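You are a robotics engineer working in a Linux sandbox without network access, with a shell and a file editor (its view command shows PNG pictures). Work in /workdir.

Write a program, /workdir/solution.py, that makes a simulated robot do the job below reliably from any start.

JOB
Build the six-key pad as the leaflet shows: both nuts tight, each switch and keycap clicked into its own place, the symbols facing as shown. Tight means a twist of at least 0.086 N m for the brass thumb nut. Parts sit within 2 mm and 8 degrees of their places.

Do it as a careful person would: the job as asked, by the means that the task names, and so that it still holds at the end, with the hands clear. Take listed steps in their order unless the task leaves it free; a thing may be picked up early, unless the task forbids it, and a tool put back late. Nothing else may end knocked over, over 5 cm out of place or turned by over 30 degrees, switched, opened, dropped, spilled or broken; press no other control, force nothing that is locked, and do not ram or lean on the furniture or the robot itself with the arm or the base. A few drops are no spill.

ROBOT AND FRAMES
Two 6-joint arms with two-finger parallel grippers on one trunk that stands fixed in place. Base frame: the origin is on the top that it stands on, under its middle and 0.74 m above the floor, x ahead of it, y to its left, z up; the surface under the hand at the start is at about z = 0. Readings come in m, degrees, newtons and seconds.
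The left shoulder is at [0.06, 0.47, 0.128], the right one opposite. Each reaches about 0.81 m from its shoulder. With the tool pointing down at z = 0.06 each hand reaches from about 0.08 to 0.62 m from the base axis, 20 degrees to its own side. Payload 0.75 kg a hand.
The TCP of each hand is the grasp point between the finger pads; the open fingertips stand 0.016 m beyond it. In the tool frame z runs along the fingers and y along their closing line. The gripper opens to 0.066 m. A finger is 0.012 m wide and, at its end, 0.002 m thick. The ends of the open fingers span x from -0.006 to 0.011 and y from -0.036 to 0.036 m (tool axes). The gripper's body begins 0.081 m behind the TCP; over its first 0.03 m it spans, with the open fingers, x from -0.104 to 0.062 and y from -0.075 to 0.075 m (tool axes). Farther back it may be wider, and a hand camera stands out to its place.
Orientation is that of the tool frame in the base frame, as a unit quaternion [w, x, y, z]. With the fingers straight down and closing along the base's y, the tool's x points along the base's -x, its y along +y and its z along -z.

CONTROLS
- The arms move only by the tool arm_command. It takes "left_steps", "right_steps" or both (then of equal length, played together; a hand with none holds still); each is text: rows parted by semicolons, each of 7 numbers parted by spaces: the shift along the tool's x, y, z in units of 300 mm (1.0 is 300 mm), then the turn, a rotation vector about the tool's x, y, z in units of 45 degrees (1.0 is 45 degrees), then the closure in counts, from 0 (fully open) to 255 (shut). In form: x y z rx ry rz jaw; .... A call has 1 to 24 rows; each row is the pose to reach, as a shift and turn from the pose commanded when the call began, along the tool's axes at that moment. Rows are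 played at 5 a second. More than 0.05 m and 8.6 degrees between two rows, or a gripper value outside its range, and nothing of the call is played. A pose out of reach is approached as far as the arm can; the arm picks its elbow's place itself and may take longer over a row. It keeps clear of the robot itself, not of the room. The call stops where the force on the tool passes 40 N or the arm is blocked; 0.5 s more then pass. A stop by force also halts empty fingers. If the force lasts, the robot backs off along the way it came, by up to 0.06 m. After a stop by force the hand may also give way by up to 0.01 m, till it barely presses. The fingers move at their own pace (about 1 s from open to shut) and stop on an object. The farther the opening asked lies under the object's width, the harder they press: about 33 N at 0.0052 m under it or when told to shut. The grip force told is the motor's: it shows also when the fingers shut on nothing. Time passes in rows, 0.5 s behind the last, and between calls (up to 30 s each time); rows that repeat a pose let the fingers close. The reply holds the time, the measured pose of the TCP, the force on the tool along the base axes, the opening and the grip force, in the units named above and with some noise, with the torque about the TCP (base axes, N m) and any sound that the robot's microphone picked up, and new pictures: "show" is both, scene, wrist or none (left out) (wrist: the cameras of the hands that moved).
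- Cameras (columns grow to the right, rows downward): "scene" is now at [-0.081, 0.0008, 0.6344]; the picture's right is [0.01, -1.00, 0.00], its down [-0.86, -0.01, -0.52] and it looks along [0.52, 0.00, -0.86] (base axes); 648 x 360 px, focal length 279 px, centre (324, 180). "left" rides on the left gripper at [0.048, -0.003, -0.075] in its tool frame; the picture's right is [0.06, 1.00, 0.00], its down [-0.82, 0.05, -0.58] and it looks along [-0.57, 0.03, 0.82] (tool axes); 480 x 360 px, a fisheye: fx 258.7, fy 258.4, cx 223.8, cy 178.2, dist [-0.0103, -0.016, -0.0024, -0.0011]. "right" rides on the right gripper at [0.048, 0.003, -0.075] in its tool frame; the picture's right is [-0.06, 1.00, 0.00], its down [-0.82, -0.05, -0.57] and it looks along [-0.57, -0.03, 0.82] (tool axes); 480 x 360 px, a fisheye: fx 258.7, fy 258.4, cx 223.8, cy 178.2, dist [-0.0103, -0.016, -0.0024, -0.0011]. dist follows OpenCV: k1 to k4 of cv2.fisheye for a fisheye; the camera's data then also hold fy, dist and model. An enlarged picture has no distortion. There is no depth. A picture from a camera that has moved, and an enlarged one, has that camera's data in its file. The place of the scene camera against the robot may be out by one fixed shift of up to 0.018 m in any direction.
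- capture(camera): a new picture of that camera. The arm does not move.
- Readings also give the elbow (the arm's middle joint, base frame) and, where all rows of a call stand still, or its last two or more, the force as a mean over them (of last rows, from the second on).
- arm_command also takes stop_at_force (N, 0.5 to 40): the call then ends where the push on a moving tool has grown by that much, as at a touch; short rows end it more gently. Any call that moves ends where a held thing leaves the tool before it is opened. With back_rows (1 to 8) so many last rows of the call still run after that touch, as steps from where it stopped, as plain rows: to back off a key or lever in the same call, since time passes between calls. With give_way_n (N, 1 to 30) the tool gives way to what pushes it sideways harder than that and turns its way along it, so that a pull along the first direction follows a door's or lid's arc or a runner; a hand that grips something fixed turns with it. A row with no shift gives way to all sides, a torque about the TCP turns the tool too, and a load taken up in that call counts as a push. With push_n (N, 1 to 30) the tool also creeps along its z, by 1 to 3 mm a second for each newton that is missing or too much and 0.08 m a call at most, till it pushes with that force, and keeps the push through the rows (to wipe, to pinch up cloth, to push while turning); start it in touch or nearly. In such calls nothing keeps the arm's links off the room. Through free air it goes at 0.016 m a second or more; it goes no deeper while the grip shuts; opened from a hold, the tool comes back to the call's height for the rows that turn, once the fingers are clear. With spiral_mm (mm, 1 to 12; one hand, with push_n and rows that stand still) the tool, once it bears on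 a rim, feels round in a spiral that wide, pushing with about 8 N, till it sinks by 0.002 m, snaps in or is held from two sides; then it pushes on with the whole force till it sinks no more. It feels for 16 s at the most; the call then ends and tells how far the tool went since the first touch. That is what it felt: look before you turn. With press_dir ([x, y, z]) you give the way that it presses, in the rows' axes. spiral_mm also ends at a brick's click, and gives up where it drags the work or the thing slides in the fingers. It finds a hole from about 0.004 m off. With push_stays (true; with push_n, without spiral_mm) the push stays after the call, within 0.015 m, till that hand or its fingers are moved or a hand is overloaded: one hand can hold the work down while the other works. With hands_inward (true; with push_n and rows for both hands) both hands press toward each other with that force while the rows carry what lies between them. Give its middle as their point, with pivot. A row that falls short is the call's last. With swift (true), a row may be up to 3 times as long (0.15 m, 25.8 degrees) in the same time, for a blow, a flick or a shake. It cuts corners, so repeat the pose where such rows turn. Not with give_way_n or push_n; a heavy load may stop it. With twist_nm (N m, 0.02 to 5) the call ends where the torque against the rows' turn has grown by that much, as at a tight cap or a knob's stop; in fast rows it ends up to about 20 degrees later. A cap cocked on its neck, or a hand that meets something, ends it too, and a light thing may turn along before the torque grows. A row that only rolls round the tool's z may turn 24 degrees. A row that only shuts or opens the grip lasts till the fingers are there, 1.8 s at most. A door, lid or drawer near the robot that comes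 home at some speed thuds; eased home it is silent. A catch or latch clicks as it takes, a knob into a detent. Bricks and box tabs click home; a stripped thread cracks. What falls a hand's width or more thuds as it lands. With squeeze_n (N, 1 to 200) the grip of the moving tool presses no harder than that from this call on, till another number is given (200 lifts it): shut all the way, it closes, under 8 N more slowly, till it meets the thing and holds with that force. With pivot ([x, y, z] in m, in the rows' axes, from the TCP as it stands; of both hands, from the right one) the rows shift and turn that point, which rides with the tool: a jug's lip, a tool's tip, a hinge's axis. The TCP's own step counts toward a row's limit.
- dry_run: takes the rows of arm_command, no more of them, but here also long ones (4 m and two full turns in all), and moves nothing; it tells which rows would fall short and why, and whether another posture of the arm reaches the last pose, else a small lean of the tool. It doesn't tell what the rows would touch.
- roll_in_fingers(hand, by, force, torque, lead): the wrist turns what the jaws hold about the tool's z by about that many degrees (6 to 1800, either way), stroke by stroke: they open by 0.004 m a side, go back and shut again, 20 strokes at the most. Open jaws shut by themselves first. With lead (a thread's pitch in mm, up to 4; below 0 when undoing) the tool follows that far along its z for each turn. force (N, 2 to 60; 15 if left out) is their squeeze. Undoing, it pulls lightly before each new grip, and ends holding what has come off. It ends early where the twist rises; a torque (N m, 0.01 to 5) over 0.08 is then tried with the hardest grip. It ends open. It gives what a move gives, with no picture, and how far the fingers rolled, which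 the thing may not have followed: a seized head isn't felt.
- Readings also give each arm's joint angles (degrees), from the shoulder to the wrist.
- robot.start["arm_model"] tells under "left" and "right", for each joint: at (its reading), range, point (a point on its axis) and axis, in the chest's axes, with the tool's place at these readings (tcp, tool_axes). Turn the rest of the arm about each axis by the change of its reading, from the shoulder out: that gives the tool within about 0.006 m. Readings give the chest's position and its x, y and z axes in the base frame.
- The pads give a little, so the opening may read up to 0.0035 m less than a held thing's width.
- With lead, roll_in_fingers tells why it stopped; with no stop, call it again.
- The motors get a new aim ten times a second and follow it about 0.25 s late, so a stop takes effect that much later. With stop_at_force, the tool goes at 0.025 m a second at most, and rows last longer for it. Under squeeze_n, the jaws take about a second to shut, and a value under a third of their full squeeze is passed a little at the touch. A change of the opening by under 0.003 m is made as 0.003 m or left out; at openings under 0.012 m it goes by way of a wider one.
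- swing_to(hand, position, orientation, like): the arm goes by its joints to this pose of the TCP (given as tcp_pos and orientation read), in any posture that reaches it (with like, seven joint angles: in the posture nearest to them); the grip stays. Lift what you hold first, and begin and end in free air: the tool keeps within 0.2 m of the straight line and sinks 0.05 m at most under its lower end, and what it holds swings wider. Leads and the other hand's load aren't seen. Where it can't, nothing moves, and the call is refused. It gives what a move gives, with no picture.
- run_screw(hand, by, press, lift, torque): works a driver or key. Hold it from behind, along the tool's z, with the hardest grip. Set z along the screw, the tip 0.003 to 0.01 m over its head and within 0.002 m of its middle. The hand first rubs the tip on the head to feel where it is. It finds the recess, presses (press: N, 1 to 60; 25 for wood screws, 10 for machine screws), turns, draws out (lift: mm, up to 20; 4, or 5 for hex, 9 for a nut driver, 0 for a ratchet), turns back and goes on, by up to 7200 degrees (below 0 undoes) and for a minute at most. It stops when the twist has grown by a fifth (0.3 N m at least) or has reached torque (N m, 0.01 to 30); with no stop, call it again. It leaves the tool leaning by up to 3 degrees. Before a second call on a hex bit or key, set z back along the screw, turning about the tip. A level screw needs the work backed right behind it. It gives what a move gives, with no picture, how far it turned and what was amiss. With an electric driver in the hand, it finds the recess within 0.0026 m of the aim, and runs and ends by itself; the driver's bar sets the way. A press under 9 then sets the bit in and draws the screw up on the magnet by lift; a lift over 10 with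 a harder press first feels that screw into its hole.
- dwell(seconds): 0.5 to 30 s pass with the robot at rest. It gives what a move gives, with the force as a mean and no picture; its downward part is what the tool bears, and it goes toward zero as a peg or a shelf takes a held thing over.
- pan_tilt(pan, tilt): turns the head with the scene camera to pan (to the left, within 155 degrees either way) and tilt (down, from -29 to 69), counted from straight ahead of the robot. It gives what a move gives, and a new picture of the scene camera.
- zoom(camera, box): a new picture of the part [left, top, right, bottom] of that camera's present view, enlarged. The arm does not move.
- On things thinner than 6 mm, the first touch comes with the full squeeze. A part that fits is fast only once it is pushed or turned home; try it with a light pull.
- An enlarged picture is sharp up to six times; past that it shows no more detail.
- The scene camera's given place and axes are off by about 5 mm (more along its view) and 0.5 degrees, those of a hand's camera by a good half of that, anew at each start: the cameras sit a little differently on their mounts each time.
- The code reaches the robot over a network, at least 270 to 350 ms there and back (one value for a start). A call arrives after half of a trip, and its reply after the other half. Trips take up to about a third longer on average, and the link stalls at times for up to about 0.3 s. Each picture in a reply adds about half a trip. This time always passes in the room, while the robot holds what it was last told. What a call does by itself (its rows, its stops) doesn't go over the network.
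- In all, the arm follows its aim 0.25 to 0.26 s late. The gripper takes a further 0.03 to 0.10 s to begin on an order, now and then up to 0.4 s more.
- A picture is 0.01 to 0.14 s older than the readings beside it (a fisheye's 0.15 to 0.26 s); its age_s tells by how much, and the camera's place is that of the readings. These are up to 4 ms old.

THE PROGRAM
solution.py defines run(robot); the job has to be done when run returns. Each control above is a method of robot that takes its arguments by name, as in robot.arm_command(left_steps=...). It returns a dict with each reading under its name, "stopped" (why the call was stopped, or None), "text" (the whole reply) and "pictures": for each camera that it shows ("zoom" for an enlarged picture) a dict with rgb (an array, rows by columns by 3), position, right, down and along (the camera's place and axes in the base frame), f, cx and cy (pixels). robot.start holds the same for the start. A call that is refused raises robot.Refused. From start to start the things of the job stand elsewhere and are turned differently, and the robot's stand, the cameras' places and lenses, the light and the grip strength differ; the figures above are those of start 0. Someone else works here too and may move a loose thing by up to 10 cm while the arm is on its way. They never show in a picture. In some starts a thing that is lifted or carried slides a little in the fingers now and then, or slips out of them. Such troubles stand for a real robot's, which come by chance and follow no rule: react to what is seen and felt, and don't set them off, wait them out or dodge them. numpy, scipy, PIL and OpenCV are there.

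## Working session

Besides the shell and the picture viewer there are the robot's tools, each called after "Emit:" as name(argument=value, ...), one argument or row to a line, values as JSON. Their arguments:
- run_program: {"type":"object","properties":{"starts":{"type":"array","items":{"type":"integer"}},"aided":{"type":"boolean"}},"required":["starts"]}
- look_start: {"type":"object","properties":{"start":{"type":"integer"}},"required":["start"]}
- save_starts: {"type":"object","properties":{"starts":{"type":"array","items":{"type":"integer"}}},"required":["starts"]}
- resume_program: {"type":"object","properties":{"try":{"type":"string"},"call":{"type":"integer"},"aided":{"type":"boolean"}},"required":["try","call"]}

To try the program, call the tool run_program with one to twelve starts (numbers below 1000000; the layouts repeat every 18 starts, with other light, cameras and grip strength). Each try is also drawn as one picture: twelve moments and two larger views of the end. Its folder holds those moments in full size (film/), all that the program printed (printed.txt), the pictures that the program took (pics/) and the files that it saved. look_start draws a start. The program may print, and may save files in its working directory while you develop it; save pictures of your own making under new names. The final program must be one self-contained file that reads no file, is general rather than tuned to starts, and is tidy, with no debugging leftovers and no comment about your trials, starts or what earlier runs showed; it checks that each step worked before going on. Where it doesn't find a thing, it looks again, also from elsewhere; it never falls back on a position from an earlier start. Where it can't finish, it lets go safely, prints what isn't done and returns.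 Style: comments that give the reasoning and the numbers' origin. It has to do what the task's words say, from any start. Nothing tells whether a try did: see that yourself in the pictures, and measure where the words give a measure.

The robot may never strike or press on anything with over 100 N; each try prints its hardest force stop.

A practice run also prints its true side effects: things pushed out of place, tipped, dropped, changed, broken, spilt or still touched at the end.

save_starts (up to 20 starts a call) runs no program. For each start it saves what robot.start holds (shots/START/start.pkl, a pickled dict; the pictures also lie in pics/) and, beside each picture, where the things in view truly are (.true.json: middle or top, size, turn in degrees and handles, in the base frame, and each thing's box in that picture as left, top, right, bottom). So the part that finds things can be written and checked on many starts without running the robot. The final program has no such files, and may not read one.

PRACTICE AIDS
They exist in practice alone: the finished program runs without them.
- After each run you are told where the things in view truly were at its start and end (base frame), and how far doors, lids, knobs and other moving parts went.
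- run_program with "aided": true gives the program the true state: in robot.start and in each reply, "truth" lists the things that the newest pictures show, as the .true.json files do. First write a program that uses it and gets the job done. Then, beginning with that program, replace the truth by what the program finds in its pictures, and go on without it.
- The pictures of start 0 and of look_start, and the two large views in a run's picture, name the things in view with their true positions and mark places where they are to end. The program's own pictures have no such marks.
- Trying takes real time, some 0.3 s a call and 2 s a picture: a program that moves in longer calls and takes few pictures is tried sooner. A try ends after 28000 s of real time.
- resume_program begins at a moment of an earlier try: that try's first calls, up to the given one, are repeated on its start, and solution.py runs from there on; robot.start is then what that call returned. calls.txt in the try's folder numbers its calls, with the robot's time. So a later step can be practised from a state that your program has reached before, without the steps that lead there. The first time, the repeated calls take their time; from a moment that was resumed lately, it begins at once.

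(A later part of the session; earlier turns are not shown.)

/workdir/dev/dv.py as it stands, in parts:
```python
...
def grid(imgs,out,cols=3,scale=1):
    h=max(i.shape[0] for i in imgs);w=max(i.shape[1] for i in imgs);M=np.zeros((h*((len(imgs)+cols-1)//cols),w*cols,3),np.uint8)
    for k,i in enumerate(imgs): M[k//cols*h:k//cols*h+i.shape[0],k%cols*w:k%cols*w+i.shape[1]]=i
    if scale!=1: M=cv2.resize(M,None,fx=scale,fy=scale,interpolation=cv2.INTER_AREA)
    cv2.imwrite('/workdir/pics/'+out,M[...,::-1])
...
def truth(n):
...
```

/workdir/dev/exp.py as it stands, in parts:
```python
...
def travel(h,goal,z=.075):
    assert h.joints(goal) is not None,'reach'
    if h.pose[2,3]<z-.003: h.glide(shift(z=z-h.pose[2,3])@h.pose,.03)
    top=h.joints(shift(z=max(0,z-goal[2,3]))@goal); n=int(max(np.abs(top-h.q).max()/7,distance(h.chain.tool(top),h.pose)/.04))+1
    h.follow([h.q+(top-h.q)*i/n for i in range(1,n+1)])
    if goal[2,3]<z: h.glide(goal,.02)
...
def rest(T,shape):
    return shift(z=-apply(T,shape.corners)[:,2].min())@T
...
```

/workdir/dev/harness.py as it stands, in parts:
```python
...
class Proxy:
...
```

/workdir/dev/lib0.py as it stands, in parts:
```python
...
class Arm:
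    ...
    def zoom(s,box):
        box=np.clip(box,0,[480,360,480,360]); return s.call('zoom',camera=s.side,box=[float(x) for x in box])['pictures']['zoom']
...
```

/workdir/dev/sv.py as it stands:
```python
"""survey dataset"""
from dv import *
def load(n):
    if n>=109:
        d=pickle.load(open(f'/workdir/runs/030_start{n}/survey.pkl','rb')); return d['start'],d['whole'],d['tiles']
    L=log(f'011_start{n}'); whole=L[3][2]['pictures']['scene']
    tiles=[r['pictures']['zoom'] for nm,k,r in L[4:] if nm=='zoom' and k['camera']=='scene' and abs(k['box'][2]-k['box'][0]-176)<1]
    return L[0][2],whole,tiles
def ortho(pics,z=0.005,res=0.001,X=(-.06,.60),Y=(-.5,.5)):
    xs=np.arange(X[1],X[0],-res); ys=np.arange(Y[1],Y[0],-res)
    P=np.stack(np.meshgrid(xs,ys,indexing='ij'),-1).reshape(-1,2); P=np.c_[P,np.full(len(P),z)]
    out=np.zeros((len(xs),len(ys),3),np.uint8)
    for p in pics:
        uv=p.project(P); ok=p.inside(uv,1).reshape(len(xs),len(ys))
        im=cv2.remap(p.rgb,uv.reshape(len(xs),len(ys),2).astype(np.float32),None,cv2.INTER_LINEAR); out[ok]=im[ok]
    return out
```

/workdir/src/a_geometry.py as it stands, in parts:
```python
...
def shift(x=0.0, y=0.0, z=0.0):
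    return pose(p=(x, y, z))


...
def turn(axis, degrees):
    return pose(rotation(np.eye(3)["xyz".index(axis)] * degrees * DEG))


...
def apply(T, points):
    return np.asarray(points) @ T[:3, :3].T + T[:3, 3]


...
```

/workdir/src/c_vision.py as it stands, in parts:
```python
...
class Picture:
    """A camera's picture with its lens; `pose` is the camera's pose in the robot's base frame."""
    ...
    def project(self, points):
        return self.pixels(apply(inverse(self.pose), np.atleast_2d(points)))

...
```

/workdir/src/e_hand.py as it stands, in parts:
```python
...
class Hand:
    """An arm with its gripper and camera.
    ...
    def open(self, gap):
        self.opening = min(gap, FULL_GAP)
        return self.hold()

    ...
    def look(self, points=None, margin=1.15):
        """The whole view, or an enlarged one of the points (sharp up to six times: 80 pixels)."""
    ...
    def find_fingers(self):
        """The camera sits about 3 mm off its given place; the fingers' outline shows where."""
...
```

View /workdir/pics/s2_0.png

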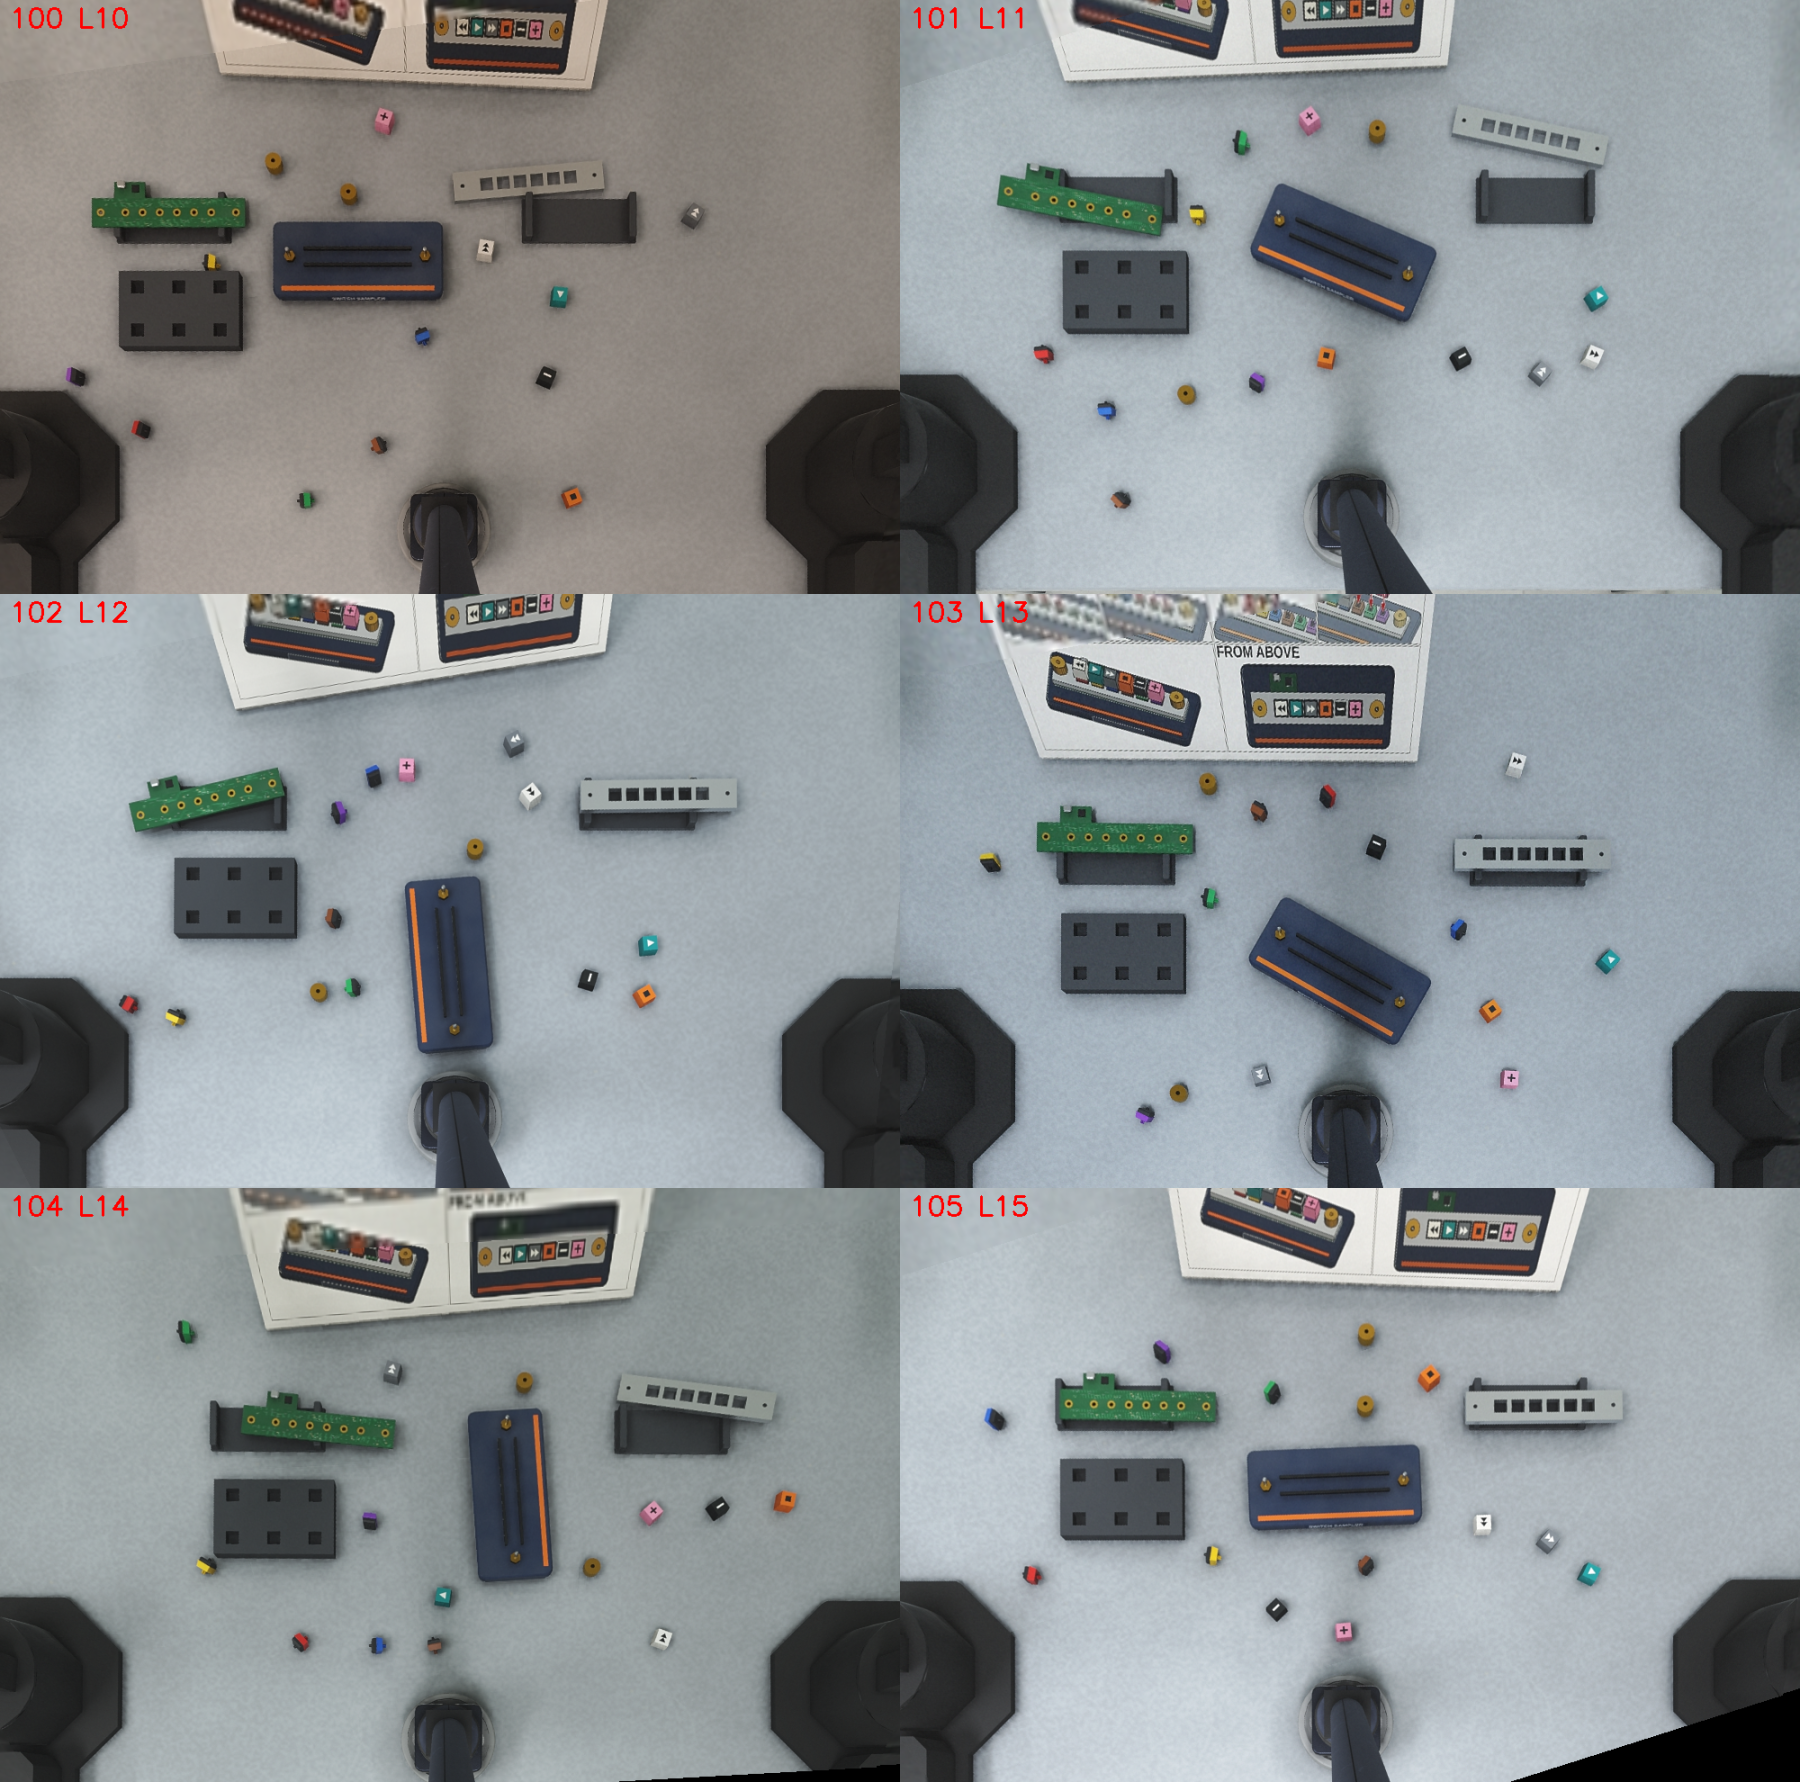

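View /workdir/pics/s2_1.png

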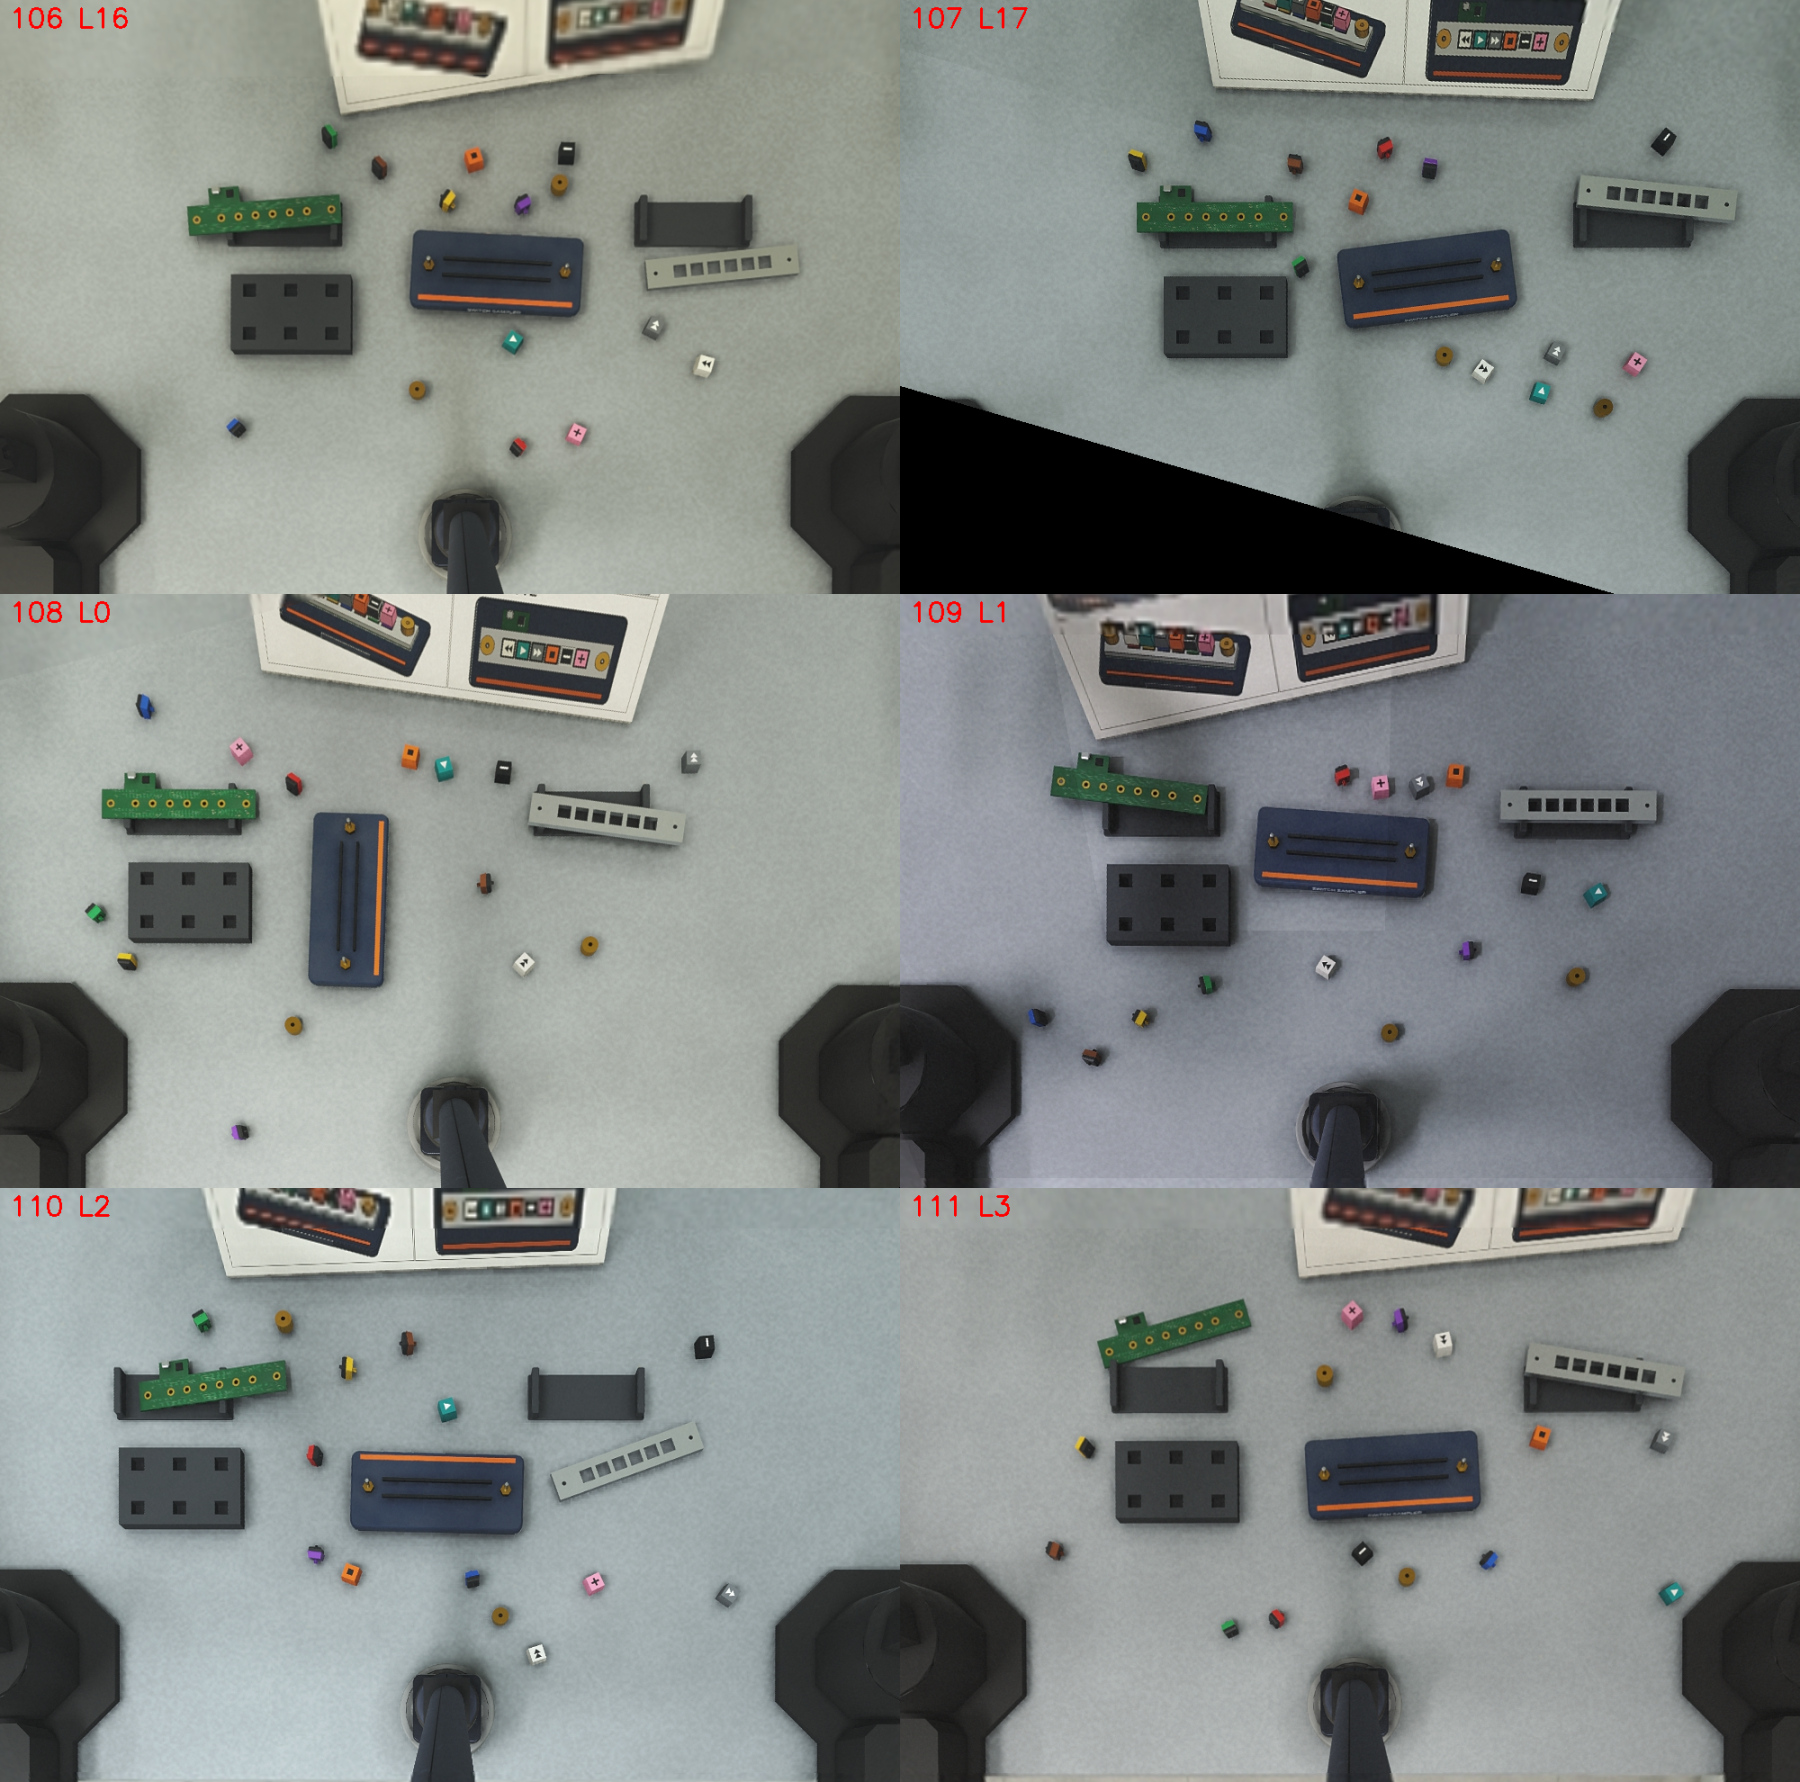

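View /workdir/pics/s2_2.png

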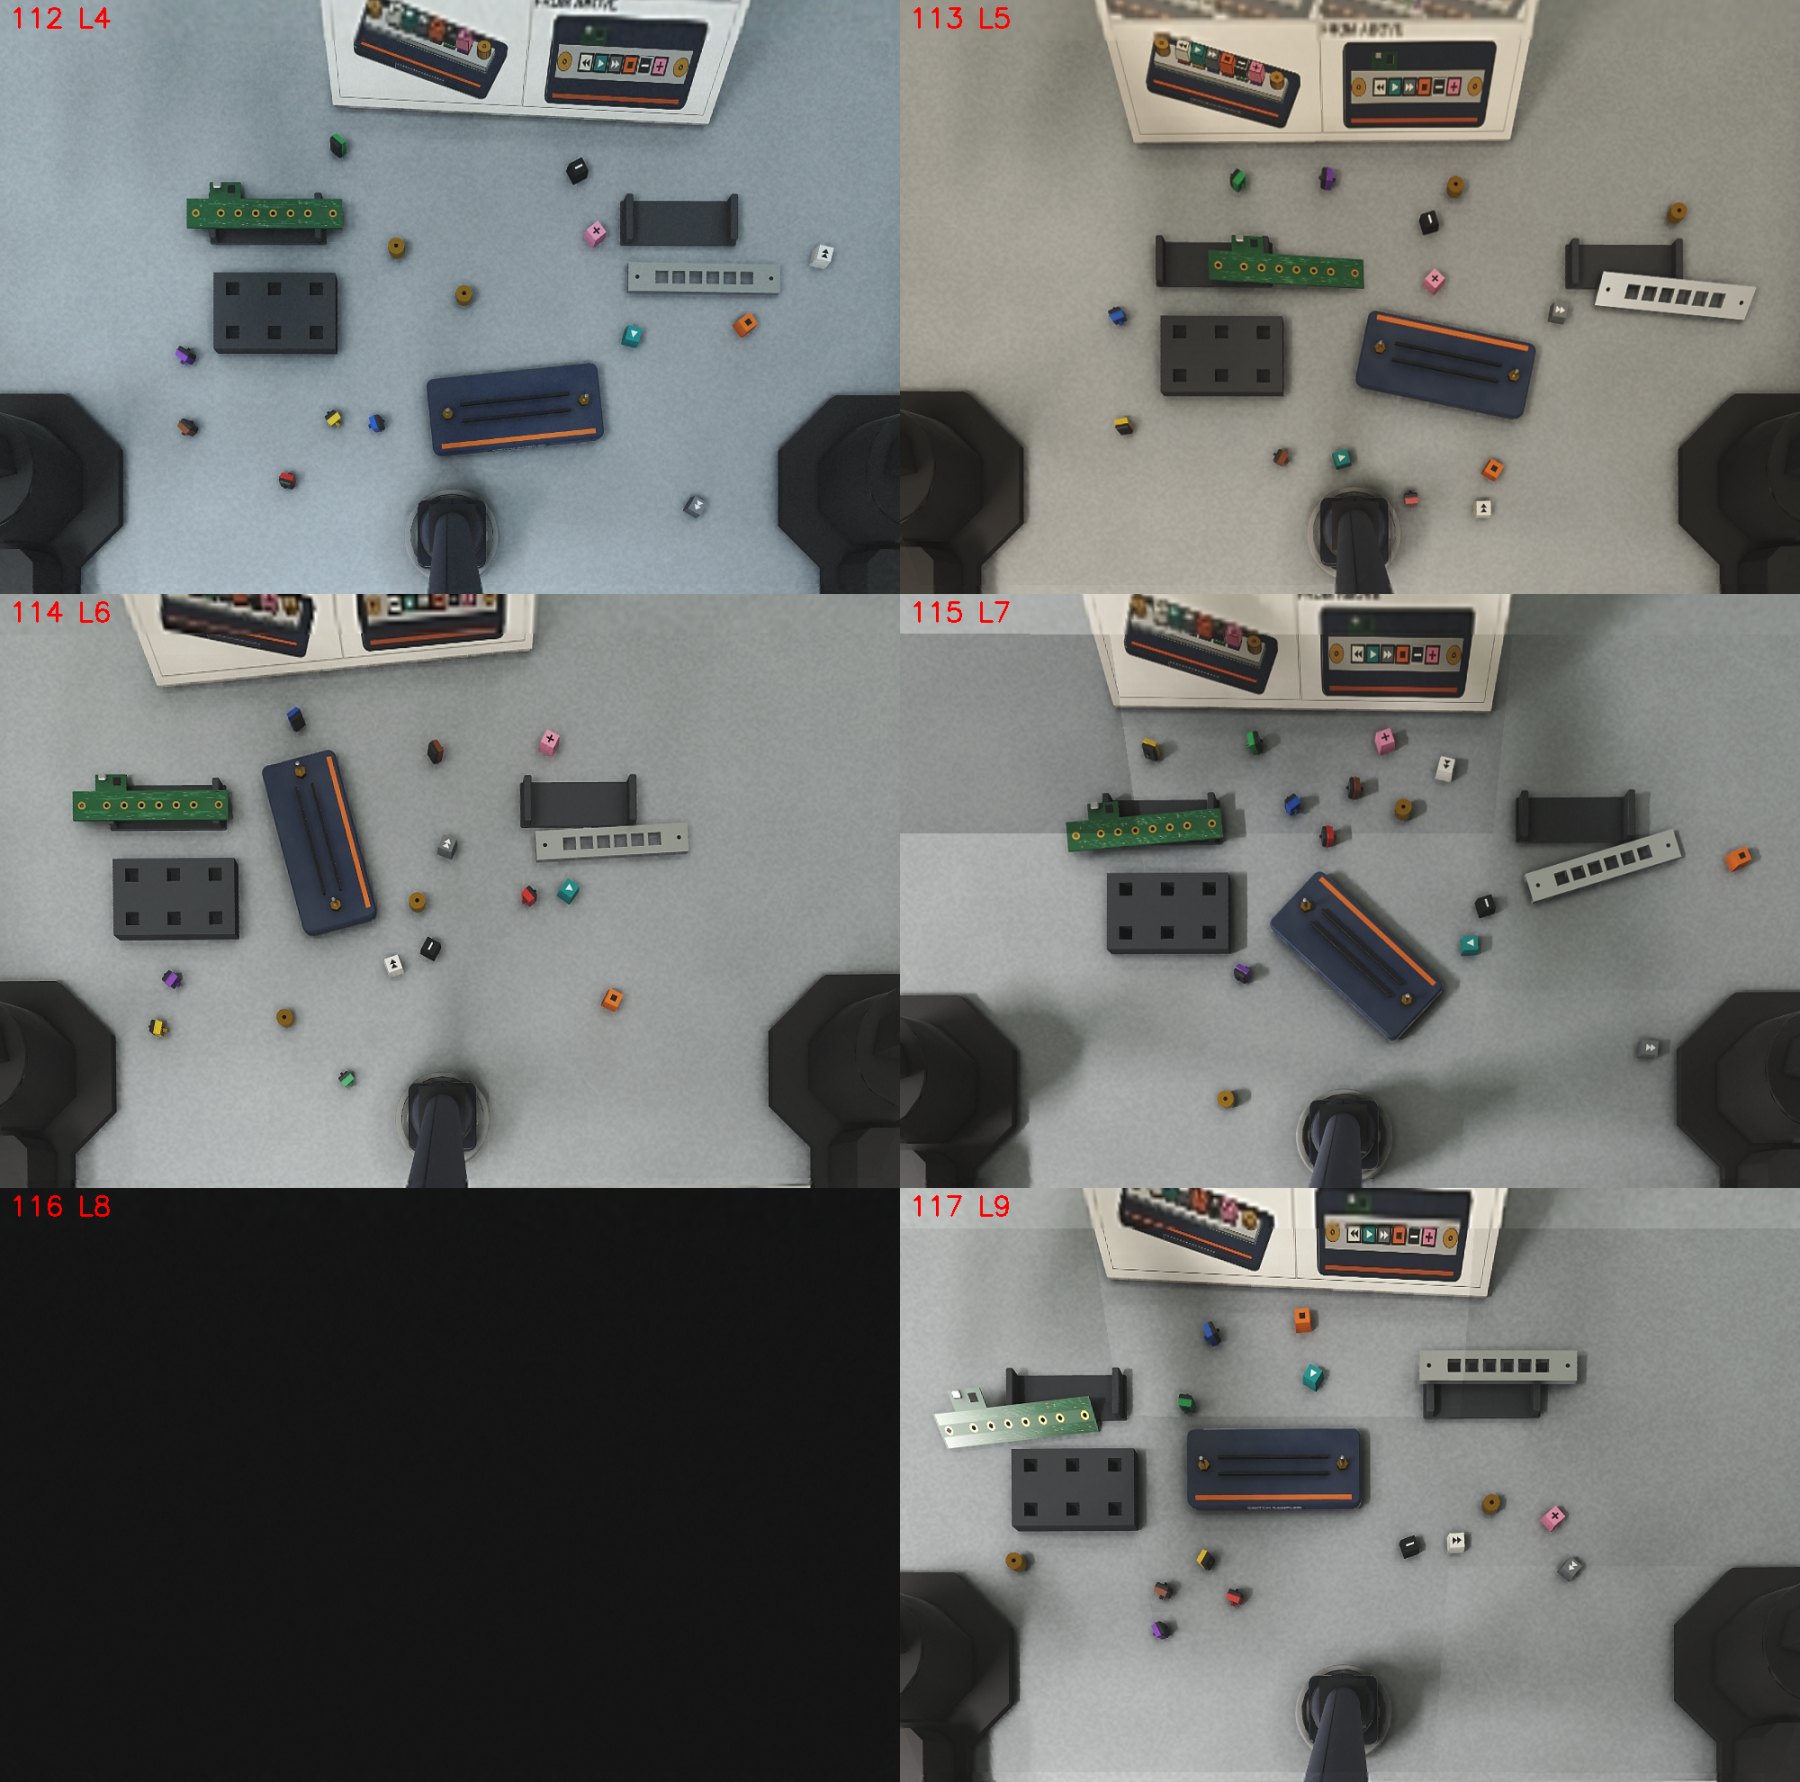

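```bash
cd /workdir; cat > dev/s3.py <<'E'
from sv import *
s,w,t=load(116)
ims=[]
for nm,p in list(s['pictures'].items())+[('whole',w)]+[('t',x) for x in t]:
    a=p['rgb'].astype(np.float32); b=cv2.GaussianBlur(a,(0,0),3); print(nm,a.mean((0,1)),a.std((0,1)),b.std((0,1)),a.max())
    ims.append(((b-b.mean((0,1)))*60+128).clip(0,255).astype(np.uint8))
grid(ims[:6],'s3.png',3,.8)
for n in range(35):
    s=pickle.load(open(f'/workdir/shots/{n}/start.pkl','rb')); print(n,[int(p['rgb'].mean()) for p in s['pictures'].values()],end='; ')
print(s['text'][:1500])
E
cd dev; python3 s3.py
```

```text
scene [20.25 20.38 20.51] [3.08 2.63 1.31] [2.35 1.96 0.84] 202.0
right [20.03 18.32 17.55] [2.95 2.74 2.65] [2.6  2.38 2.28] 26.0
left [17.48 17.08 16.94] [4.71 4.13 3.13] [3.49 3.03 2.32] 218.0
whole [20.15 20.31 20.49] [0.95 0.96 0.96] [0.61 0.61 0.61] 24.0
t [20.14 20.3  20.48] [0.75 0.75 0.75] [0.13 0.13 0.13] 24.0
t [20.14 20.3  20.49] [0.75 0.74 0.75] [0.13 0.13 0.13] 24.0
t [20.14 20.3  20.49] [0.75 0.75 0.75] [0.13 0.13 0.13] 24.0
t [20.14 20.3  20.49] [0.75 0.75 0.75] [0.13 0.13 0.13] 24.0
t [20.14 20.3  20.49] [0.75 0.75 0.75] [0.13 0.13 0.13] 24.0
t [20.14 20.3  20.49] [0.75 0.75 0.75] [0.13 0.13 0.13] 24.0
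0 [128, 124, 167]; 1 [135, 127, 117]; 2 [22, 21, 19]; 3 [146, 104, 117]; 4 [155, 132, 147]; 5 [119, 107, 112]; 6 [145, 113, 131]; 7 [145, 104, 128]; 8 [139, 118, 118]; 9 [112, 101, 137]; 10 [132, 105, 125]; 11 [143, 114, 111]; 12 [119, 116, 109]; 13 [127, 115, 130]; 14 [125, 115, 113]; 15 [132, 107, 148]; 16 [128, 117, 98]; 17 [110, 92, 110]; 18 [150, 137, 136]; 19 [145, 109, 101]; 20 [122, 134, 136]; 21 [141, 121, 114]; 22 [133, 137, 130]; 23 [130, 135, 116]; 24 [157, 127, 134]; 25 [123, 99, 100]; 26 [120, 119, 122]; 27 [129, 104, 134]; 28 [122, 101, 121]; 29 [119, 108, 106]; 30 [116, 115, 107]; 31 [138, 114, 118]; 32 [137, 131, 137]; 33 [103, 96, 90]; 34 [113, 107, 112]; time: 0.0
left_tcp_pos: [0.3312, 0.1204, 0.2126]
left_orientation: [-0.004, 0.003, 1.0, 0.006]
left_wrist_force: [0.3, 0.2, -1.1]
left_wrist_torque: [-0.01, -0.01, -0.01]
left_finger_gap: 0.0661
left_gripper_force: 0.1
left_joint angles: [52.2, 17.3, 0.0, 69.7, 0.0, 93.9, 51.8]
left_elbow: [0.1502, 0.3551, 0.3969]
right_tcp_pos: [0.3643, -0.2028, 0.2131]
right_orientation: [-0.005, -0.003, 1.0, -0.005]
right_wrist_force: [0.0, 0.1, -0.2]
right_wrist_torque: [-0.02, -0.02, -0.01]
right_finger_gap: 0.0661
right_gripper_force: 0.1
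right_joint angles: [41.3, 9.5, 0.0, 80.8, -0.1, 90.7, 41.0]
right_elbow: [0.1409, -0.3991, 0.4139]
chest position: [0.0001, 0.0001, 0.1279]
chest axes: [[1.0, 0.0, 0.0], [0.0, 1.0, 0.0], [0.0, 0.0, 1.0]]
head pan, tilt: [1.4, 61.0]
```

View /workdir/pics/s3.png

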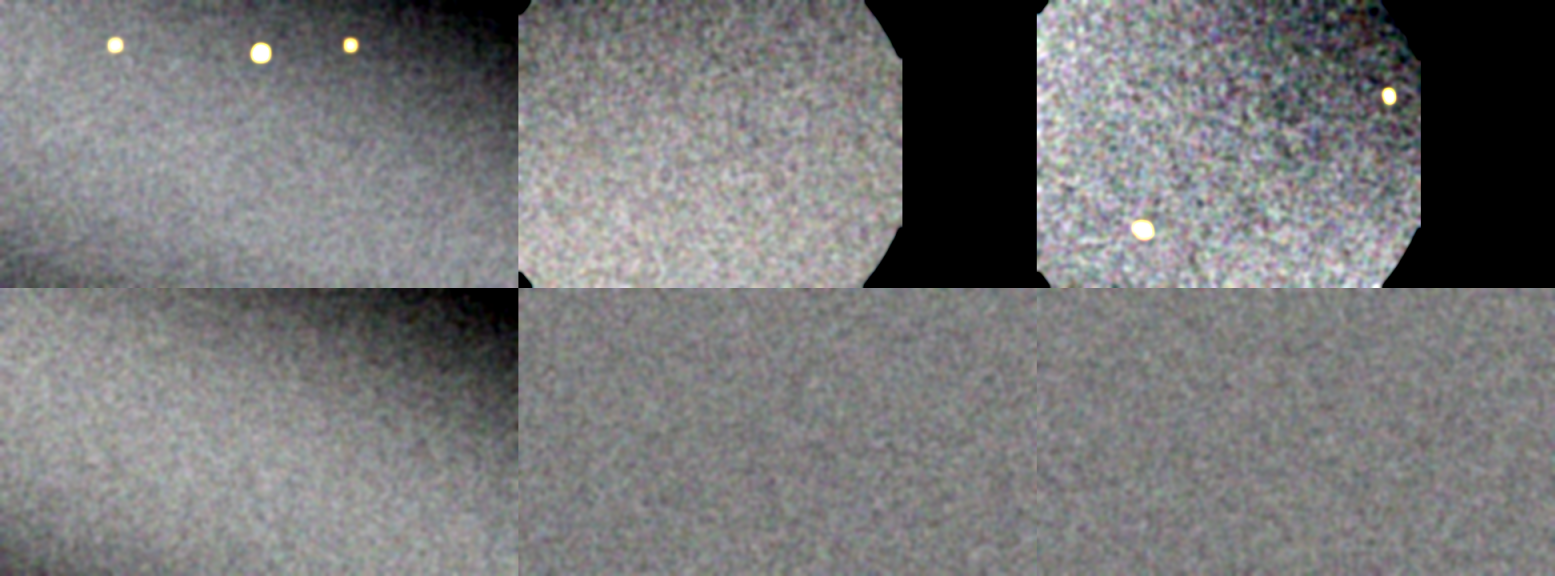

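```bash
cd /workdir
cat > dev/s4.py <<'E'
from sv import *
for L in range(18):
    t=truth(L); f=lambda k:(t[k]['centre'],t[k]['yaw'],t[k]['tilt']) if k in t else None
    sm=[k for k in t if t[k]['size'][0]<.03]; P=np.array([t[k]['centre'][:2] for k in sm]); D=np.linalg.norm(P[:,None]-P,axis=2)+np.eye(len(P))
    print(L,f('keypad base')[0][:2],f('keypad base')[1],f('keypad circuit board'),f('switch plate'),len(sm),round(D.min(),3),sorted({t[k]['tilt'] for k in sm}))
print(set(k for L in range(18) for k in truth(L)))
E
cd dev; python3 s4.py; grep -h -i -m3 "heard" /workdir/runs/029*/printed.txt; python3 - <<'E'
import pickle
s=pickle.load(open('/workdir/shots/0/start.pkl','rb')); print(s.keys()); print(s['arm_model']['left'])
E
```

```text
0 [0.255, 0.117] -2.0 ([0.367, 0.305, 0.016], -90.0, 0) ([0.341, -0.168, 0.017], -98.0, 0) 13 0.04 [0, 101]
1 [0.311, 0.003] -94.0 ([0.383, 0.235, 0.016], -97.0, 0) ([0.358, -0.255, 0.017], -90.0, 0) 13 0.042 [0, 101]
2 [0.247, 0.011] 89.0 ([0.37, 0.26, 0.015], -87.0, 7) ([0.286, -0.201, 0.003], -70.0, 0) 13 0.044 [0, 101]
3 [0.258, -0.043] -87.0 ([0.428, 0.202, 0.004], -74.0, 3) ([0.366, -0.273, 0.017], -99.0, 0) 13 0.053 [0, 101]
4 [0.145, -0.07] -84.0 ([0.367, 0.205, 0.016], -90.0, 0) ([0.295, -0.283, 0.003], -91.0, 0) 13 0.048 [0, 101]
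5 [0.193, -0.103] 78.0 ([0.305, 0.072, 0.014], -88.0, 8) ([0.27, -0.358, 0.01], -95.0, 29) 13 0.045 [0, 101]
6 [0.312, 0.134] 14.0 ([0.36, 0.318, 0.016], -90.0, 0) ([0.315, -0.192, 0.003], -87.0, 0) 13 0.045 [0, 101]
7 [0.203, -0.013] 47.0 ([0.349, 0.221, 0.016], -85.0, 0) ([0.305, -0.286, 0.003], -73.0, 0) 13 0.048 [0, 101]
8 [0.19, 0.08] 20.0 ([0.358, 0.193, 0.016], -92.0, 0) ([0.316, -0.209, 0.003], -90.0, 0) 13 0.039 [0, 101]
9 [0.273, 0.075] -90.0 ([0.332, 0.358, 0.016], -84.0, 34) ([0.378, -0.169, 0.017], -90.0, 0) 14 0.044 [0, 101]
10 [0.308, 0.095] -90.0 ([0.367, 0.305, 0.016], -90.0, 0) ([0.402, -0.097, 0.003], -85.0, 0) 13 0.091 [0, 101]
11 [0.295, 0.007] -113.0 ([0.352, 0.29, 0.014], -97.0, 6) ([0.428, -0.2, 0.003], -102.0, 0) 14 0.061 [0, 101]
12 [0.177, 0.006] -175.0 ([0.366, 0.277, 0.016], -76.0, 0) ([0.36, -0.222, 0.017], -89.0, 0) 13 0.037 [0, 101]
13 [0.183, 0.006] -120.0 ([0.335, 0.252, 0.016], -91.0, 0) ([0.308, -0.205, 0.017], -90.0, 0) 13 0.044 [0, 101]
14 [0.28, -0.069] 4.0 ([0.362, 0.144, 0.016], -95.0, 0) ([0.39, -0.278, 0.013], -102.0, 7) 14 0.057 [0, 101]
15 [0.265, 0.011] -88.0 ([0.36, 0.226, 0.016], -91.0, 0) ([0.348, -0.218, 0.017], -89.0, 0) 13 0.059 [0, 101]
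16 [0.298, -0.034] -93.0 ([0.368, 0.225, 0.016], -85.0, 0) ([0.308, -0.288, 0.003], -84.0, 0) 13 0.038 [0, 101]
17 [0.294, -0.076] -83.0 ([0.367, 0.155, 0.016], -90.0, 0) ([0.376, -0.325, 0.017], -96.0, 0) 13 0.046 [0, 101]
{'teal keycap', 'orange keycap', 'black keycap', 'pink keycap', 'keypad circuit board', 'yellow key switch', 'brown key switch', 'blue key switch', 'brass thumb nut2', 'brass thumb nut', 'green key switch', 'white keycap', 'purple key switch', 'red key switch', 'keypad base', 'grey keycap', 'switch plate'}
  [209 307s] arm_command stopped in row 2 (right hand): it sank and bears again, or is held from two sides; the commanded pose is now the measured one ['the right tool went since the first touch: [0.0001, 0.001, -0.0013]', 'heard: snap', 'stopped in row 2 (right hand): it sank and bears again, or is held from two sides; the commanded pose is now the measured one']
dict_keys(['stopped', 'text', 'time', 'left_tcp_pos', 'left_orientation', 'left_wrist_force', 'left_wrist_torque', 'left_finger_gap', 'left_gripper_force', 'left_joint angles', 'left_elbow', 'right_tcp_pos', 'right_orientation', 'right_wrist_force', 'right_wrist_torque', 'right_finger_gap', 'right_gripper_force', 'right_joint angles', 'right_elbow', 'chest position', 'chest axes', 'head pan, tilt', 'pictures', 'arm_model'])
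{'at': [10.36, 1.4, 0.0, 82.89, -0.06, 96.54, 10.24], 'range': [[-175.0, 175.0], [-104.0, 70.0], [0.0, 0.0], [2.0, 178.0], [-175.0, 175.0], [-105.0, 126.0], [-175.0, 175.0]], 'point': [[0.06, 0.47, -0.048], [0.06, 0.47, 0.0], [0.06, 0.47, 0.0], [0.1258, 0.458, 0.2985], [0.3216, 0.4222, 0.3184], [0.4194, 0.4043, 0.3283], [0.418, 0.4047, 0.2236]], 'axis': [[0.0, 0.0, -1.0], [0.1798, 0.9837, 0.0], [0.0, 0.0, 0.0], [0.1798, 0.9837, 0.0], [-0.9788, 0.1789, -0.0993], [0.1797, 0.9837, 0.001], [0.0142, -0.0036, 0.9999]], 'slides': [False, False, False, False, False, False, False], 'tcp': [0.4167, 0.405, 0.1286], 'tool_axes': [[-0.9999, 0.0012, 0.0134], [0.0012, 1.0, 0.0036], [-0.0134, 0.0036, -0.9999]]}
```

```bash
cd /workdir; cp solution.py dev/survey_capture.py; cat > solution.py <<'E'
import sys; sys.path.insert(0,'/workdir/dev')
from exp import *
import survey_capture
def run(robot):
    R=Proxy(robot); H={s:Hand(R,s) for s in('left','right')}; out={'start':robot.start}
    for s,h in H.items(): travel(h,shift(.28,.52 if s=='left' else -.52,.2)@DOWN); h.find_fingers()
    r=R.pan_tilt(pan=0,tilt=62); out['whole']=r['pictures']['scene']; pic=Picture(out['whole'])
    P=pic.project([(x,y,0) for x in(-.05,.56) for y in(-.48,.48)]); lo,hi=P.min(0).clip(0,(648,360)),P.max(0).clip(0,(648,360))
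    w,hh=176,98; nx,ny=np.ceil((hi-lo)/(w-4,hh-4)).astype(int); out['tiles']=[]
    for v in np.linspace(lo[1],hi[1]-hh,ny):
        for u in np.linspace(lo[0],hi[0]-w,nx):
            out['tiles'].append(R.zoom(camera='scene',box=[u,v,u+w,v+hh])['pictures']['zoom'])
    out['truth']=R.truth; pickle.dump(out,open('survey.pkl','wb'))
    L,Rr=H['left'],H['right']; pics=[]
    travel(L,shift(.25,.2,.1)@turn('z',-90)@DOWN@turn('y',-40))
    for a in (-180,-135,-90,-45,0,45,90):
        travel(Rr,shift(.25,-.05,.08)@turn('z',a+90)@DOWN); Rr.rest(); L.rest()
        p=L.look(apply(Rr.pose,[(x,y,z) for x in(-.1,.1) for y in(-.1,.1) for z in(0,-.25)]),1.0)
        u=pic.project(apply(Rr.pose,(0,0,-.1)))[0]; z=Picture(R.zoom(camera='scene',box=[u[0]-135,u[1]-75,u[0]+135,u[1]+75])['pictures']['zoom'])
        pics.append((Rr.pose,Rr.gap,p,z))
        if a==-45: Rr.open(26)
    travel(Rr,shift(.28,-.52,.2)@DOWN); room=[]
    for x,y,a in((.25,.2,-130),(.3,.3,-60),(.4,.35,-70),(.1,.2,-110),(.3,.1,-115)):
        try: travel(L,shift(x,y,.1)@turn('z',a)@DOWN@turn('y',-40)); room.append(L.look())
        except AssertionError: pass
    pickle.dump((pics,room),open('geo.pkl','wb'))
E
```

```text
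(no output)
```

Emit:
run_program(
  starts=[134],
  aided=true,
)

```text
start 134: the program ran to its end; ended at 91 s after 66 calls; force stops 0; side effects: none; picture: runs/031_start134/film.png
truly, at the start (base frame, m): keypad base middle [0.19, 0.08, 0.016], turned 20.0 degrees; keypad circuit board middle [0.358, 0.193, 0.016], turned -92.0 degrees; switch plate middle [0.316, -0.209, 0.003], turned -90.0 degrees; brass thumb nut middle [0.15, 0.294, 0.006], turned -166.0 degrees; brass thumb nut middle [0.147, -0.245, 0.006], turned -153.0 degrees; red key switch middle [0.31, -0.055, 0.008], turned 111.0 degrees; yellow key switch middle [0.16, 0.232, 0.008], turned 141.0 degrees; blue key switch middle [0.459, 0.29, 0.008], turned 165.0 degrees; brown key switch middle [0.271, -0.058, 0.008], turned 21.0 degrees; green key switch middle [0.438, 0.193, 0.008], turned 109.0 degrees; purple key switch middle [0.159, -0.018, 0.008], turned -170.0 degrees; white keycap middle [0.164, -0.121, 0.006], turned -19.0 degrees; teal keycap middle [0.258, -0.204, 0.006], turned -64.0 degrees; grey keycap middle [0.136, -0.058, 0.006], turned 83.0 degrees; orange keycap middle [0.423, -0.023, 0.006], turned 54.0 degrees; black keycap middle [0.265, -0.128, 0.006], turned -125.0 degrees
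truly, at the end (base frame, m): keypad base middle [0.19, 0.08, 0.016], turned 20.0 degrees; keypad circuit board middle [0.358, 0.193, 0.016], turned -92.0 degrees; switch plate middle [0.316, -0.209, 0.003], turned -90.0 degrees; brass thumb nut middle [0.15, 0.294, 0.006], turned -166.0 degrees; brass thumb nut middle [0.147, -0.245, 0.006], turned -153.0 degrees; red key switch middle [0.31, -0.055, 0.008], turned 111.0 degrees; yellow key switch middle [0.16, 0.232, 0.008], turned 141.0 degrees; blue key switch middle [0.459, 0.29, 0.008], turned 165.0 degrees; brown key switch middle [0.271, -0.058, 0.008], turned 21.0 degrees; green key switch middle [0.438, 0.193, 0.008], turned 109.0 degrees; purple key switch middle [0.159, -0.018, 0.008], turned -170.0 degrees; white keycap middle [0.164, -0.121, 0.006], turned -19.0 degrees; teal keycap middle [0.258, -0.204, 0.006], turned -64.0 degrees; grey keycap middle [0.136, -0.058, 0.006], turned 83.0 degrees; orange keycap middle [0.423, -0.023, 0.006], turned 54.0 degrees; black keycap middle [0.265, -0.128, 0.006], turned -125.0 degrees
```

```bash
cd /workdir; cat > dev/s5.py <<'E'
from sv import *
import e_hand
pics,room=pickle.load(open('/workdir/runs/031_start134/geo.pkl','rb'))
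def g(p):
    return (255*(p.rgb/255.)**.55).astype(np.uint8)
grid([g(p) for _,_,p,z in pics]+[g(room[0])],'s5a.png',4,.9)
grid([g(z) for _,_,p,z in pics][:6],'s5b.png',3,.9)
grid([g(r) for r in room],'s5c.png',3,1.2)
E
cd dev; python3 s5.py
```

```text
(no output)
```

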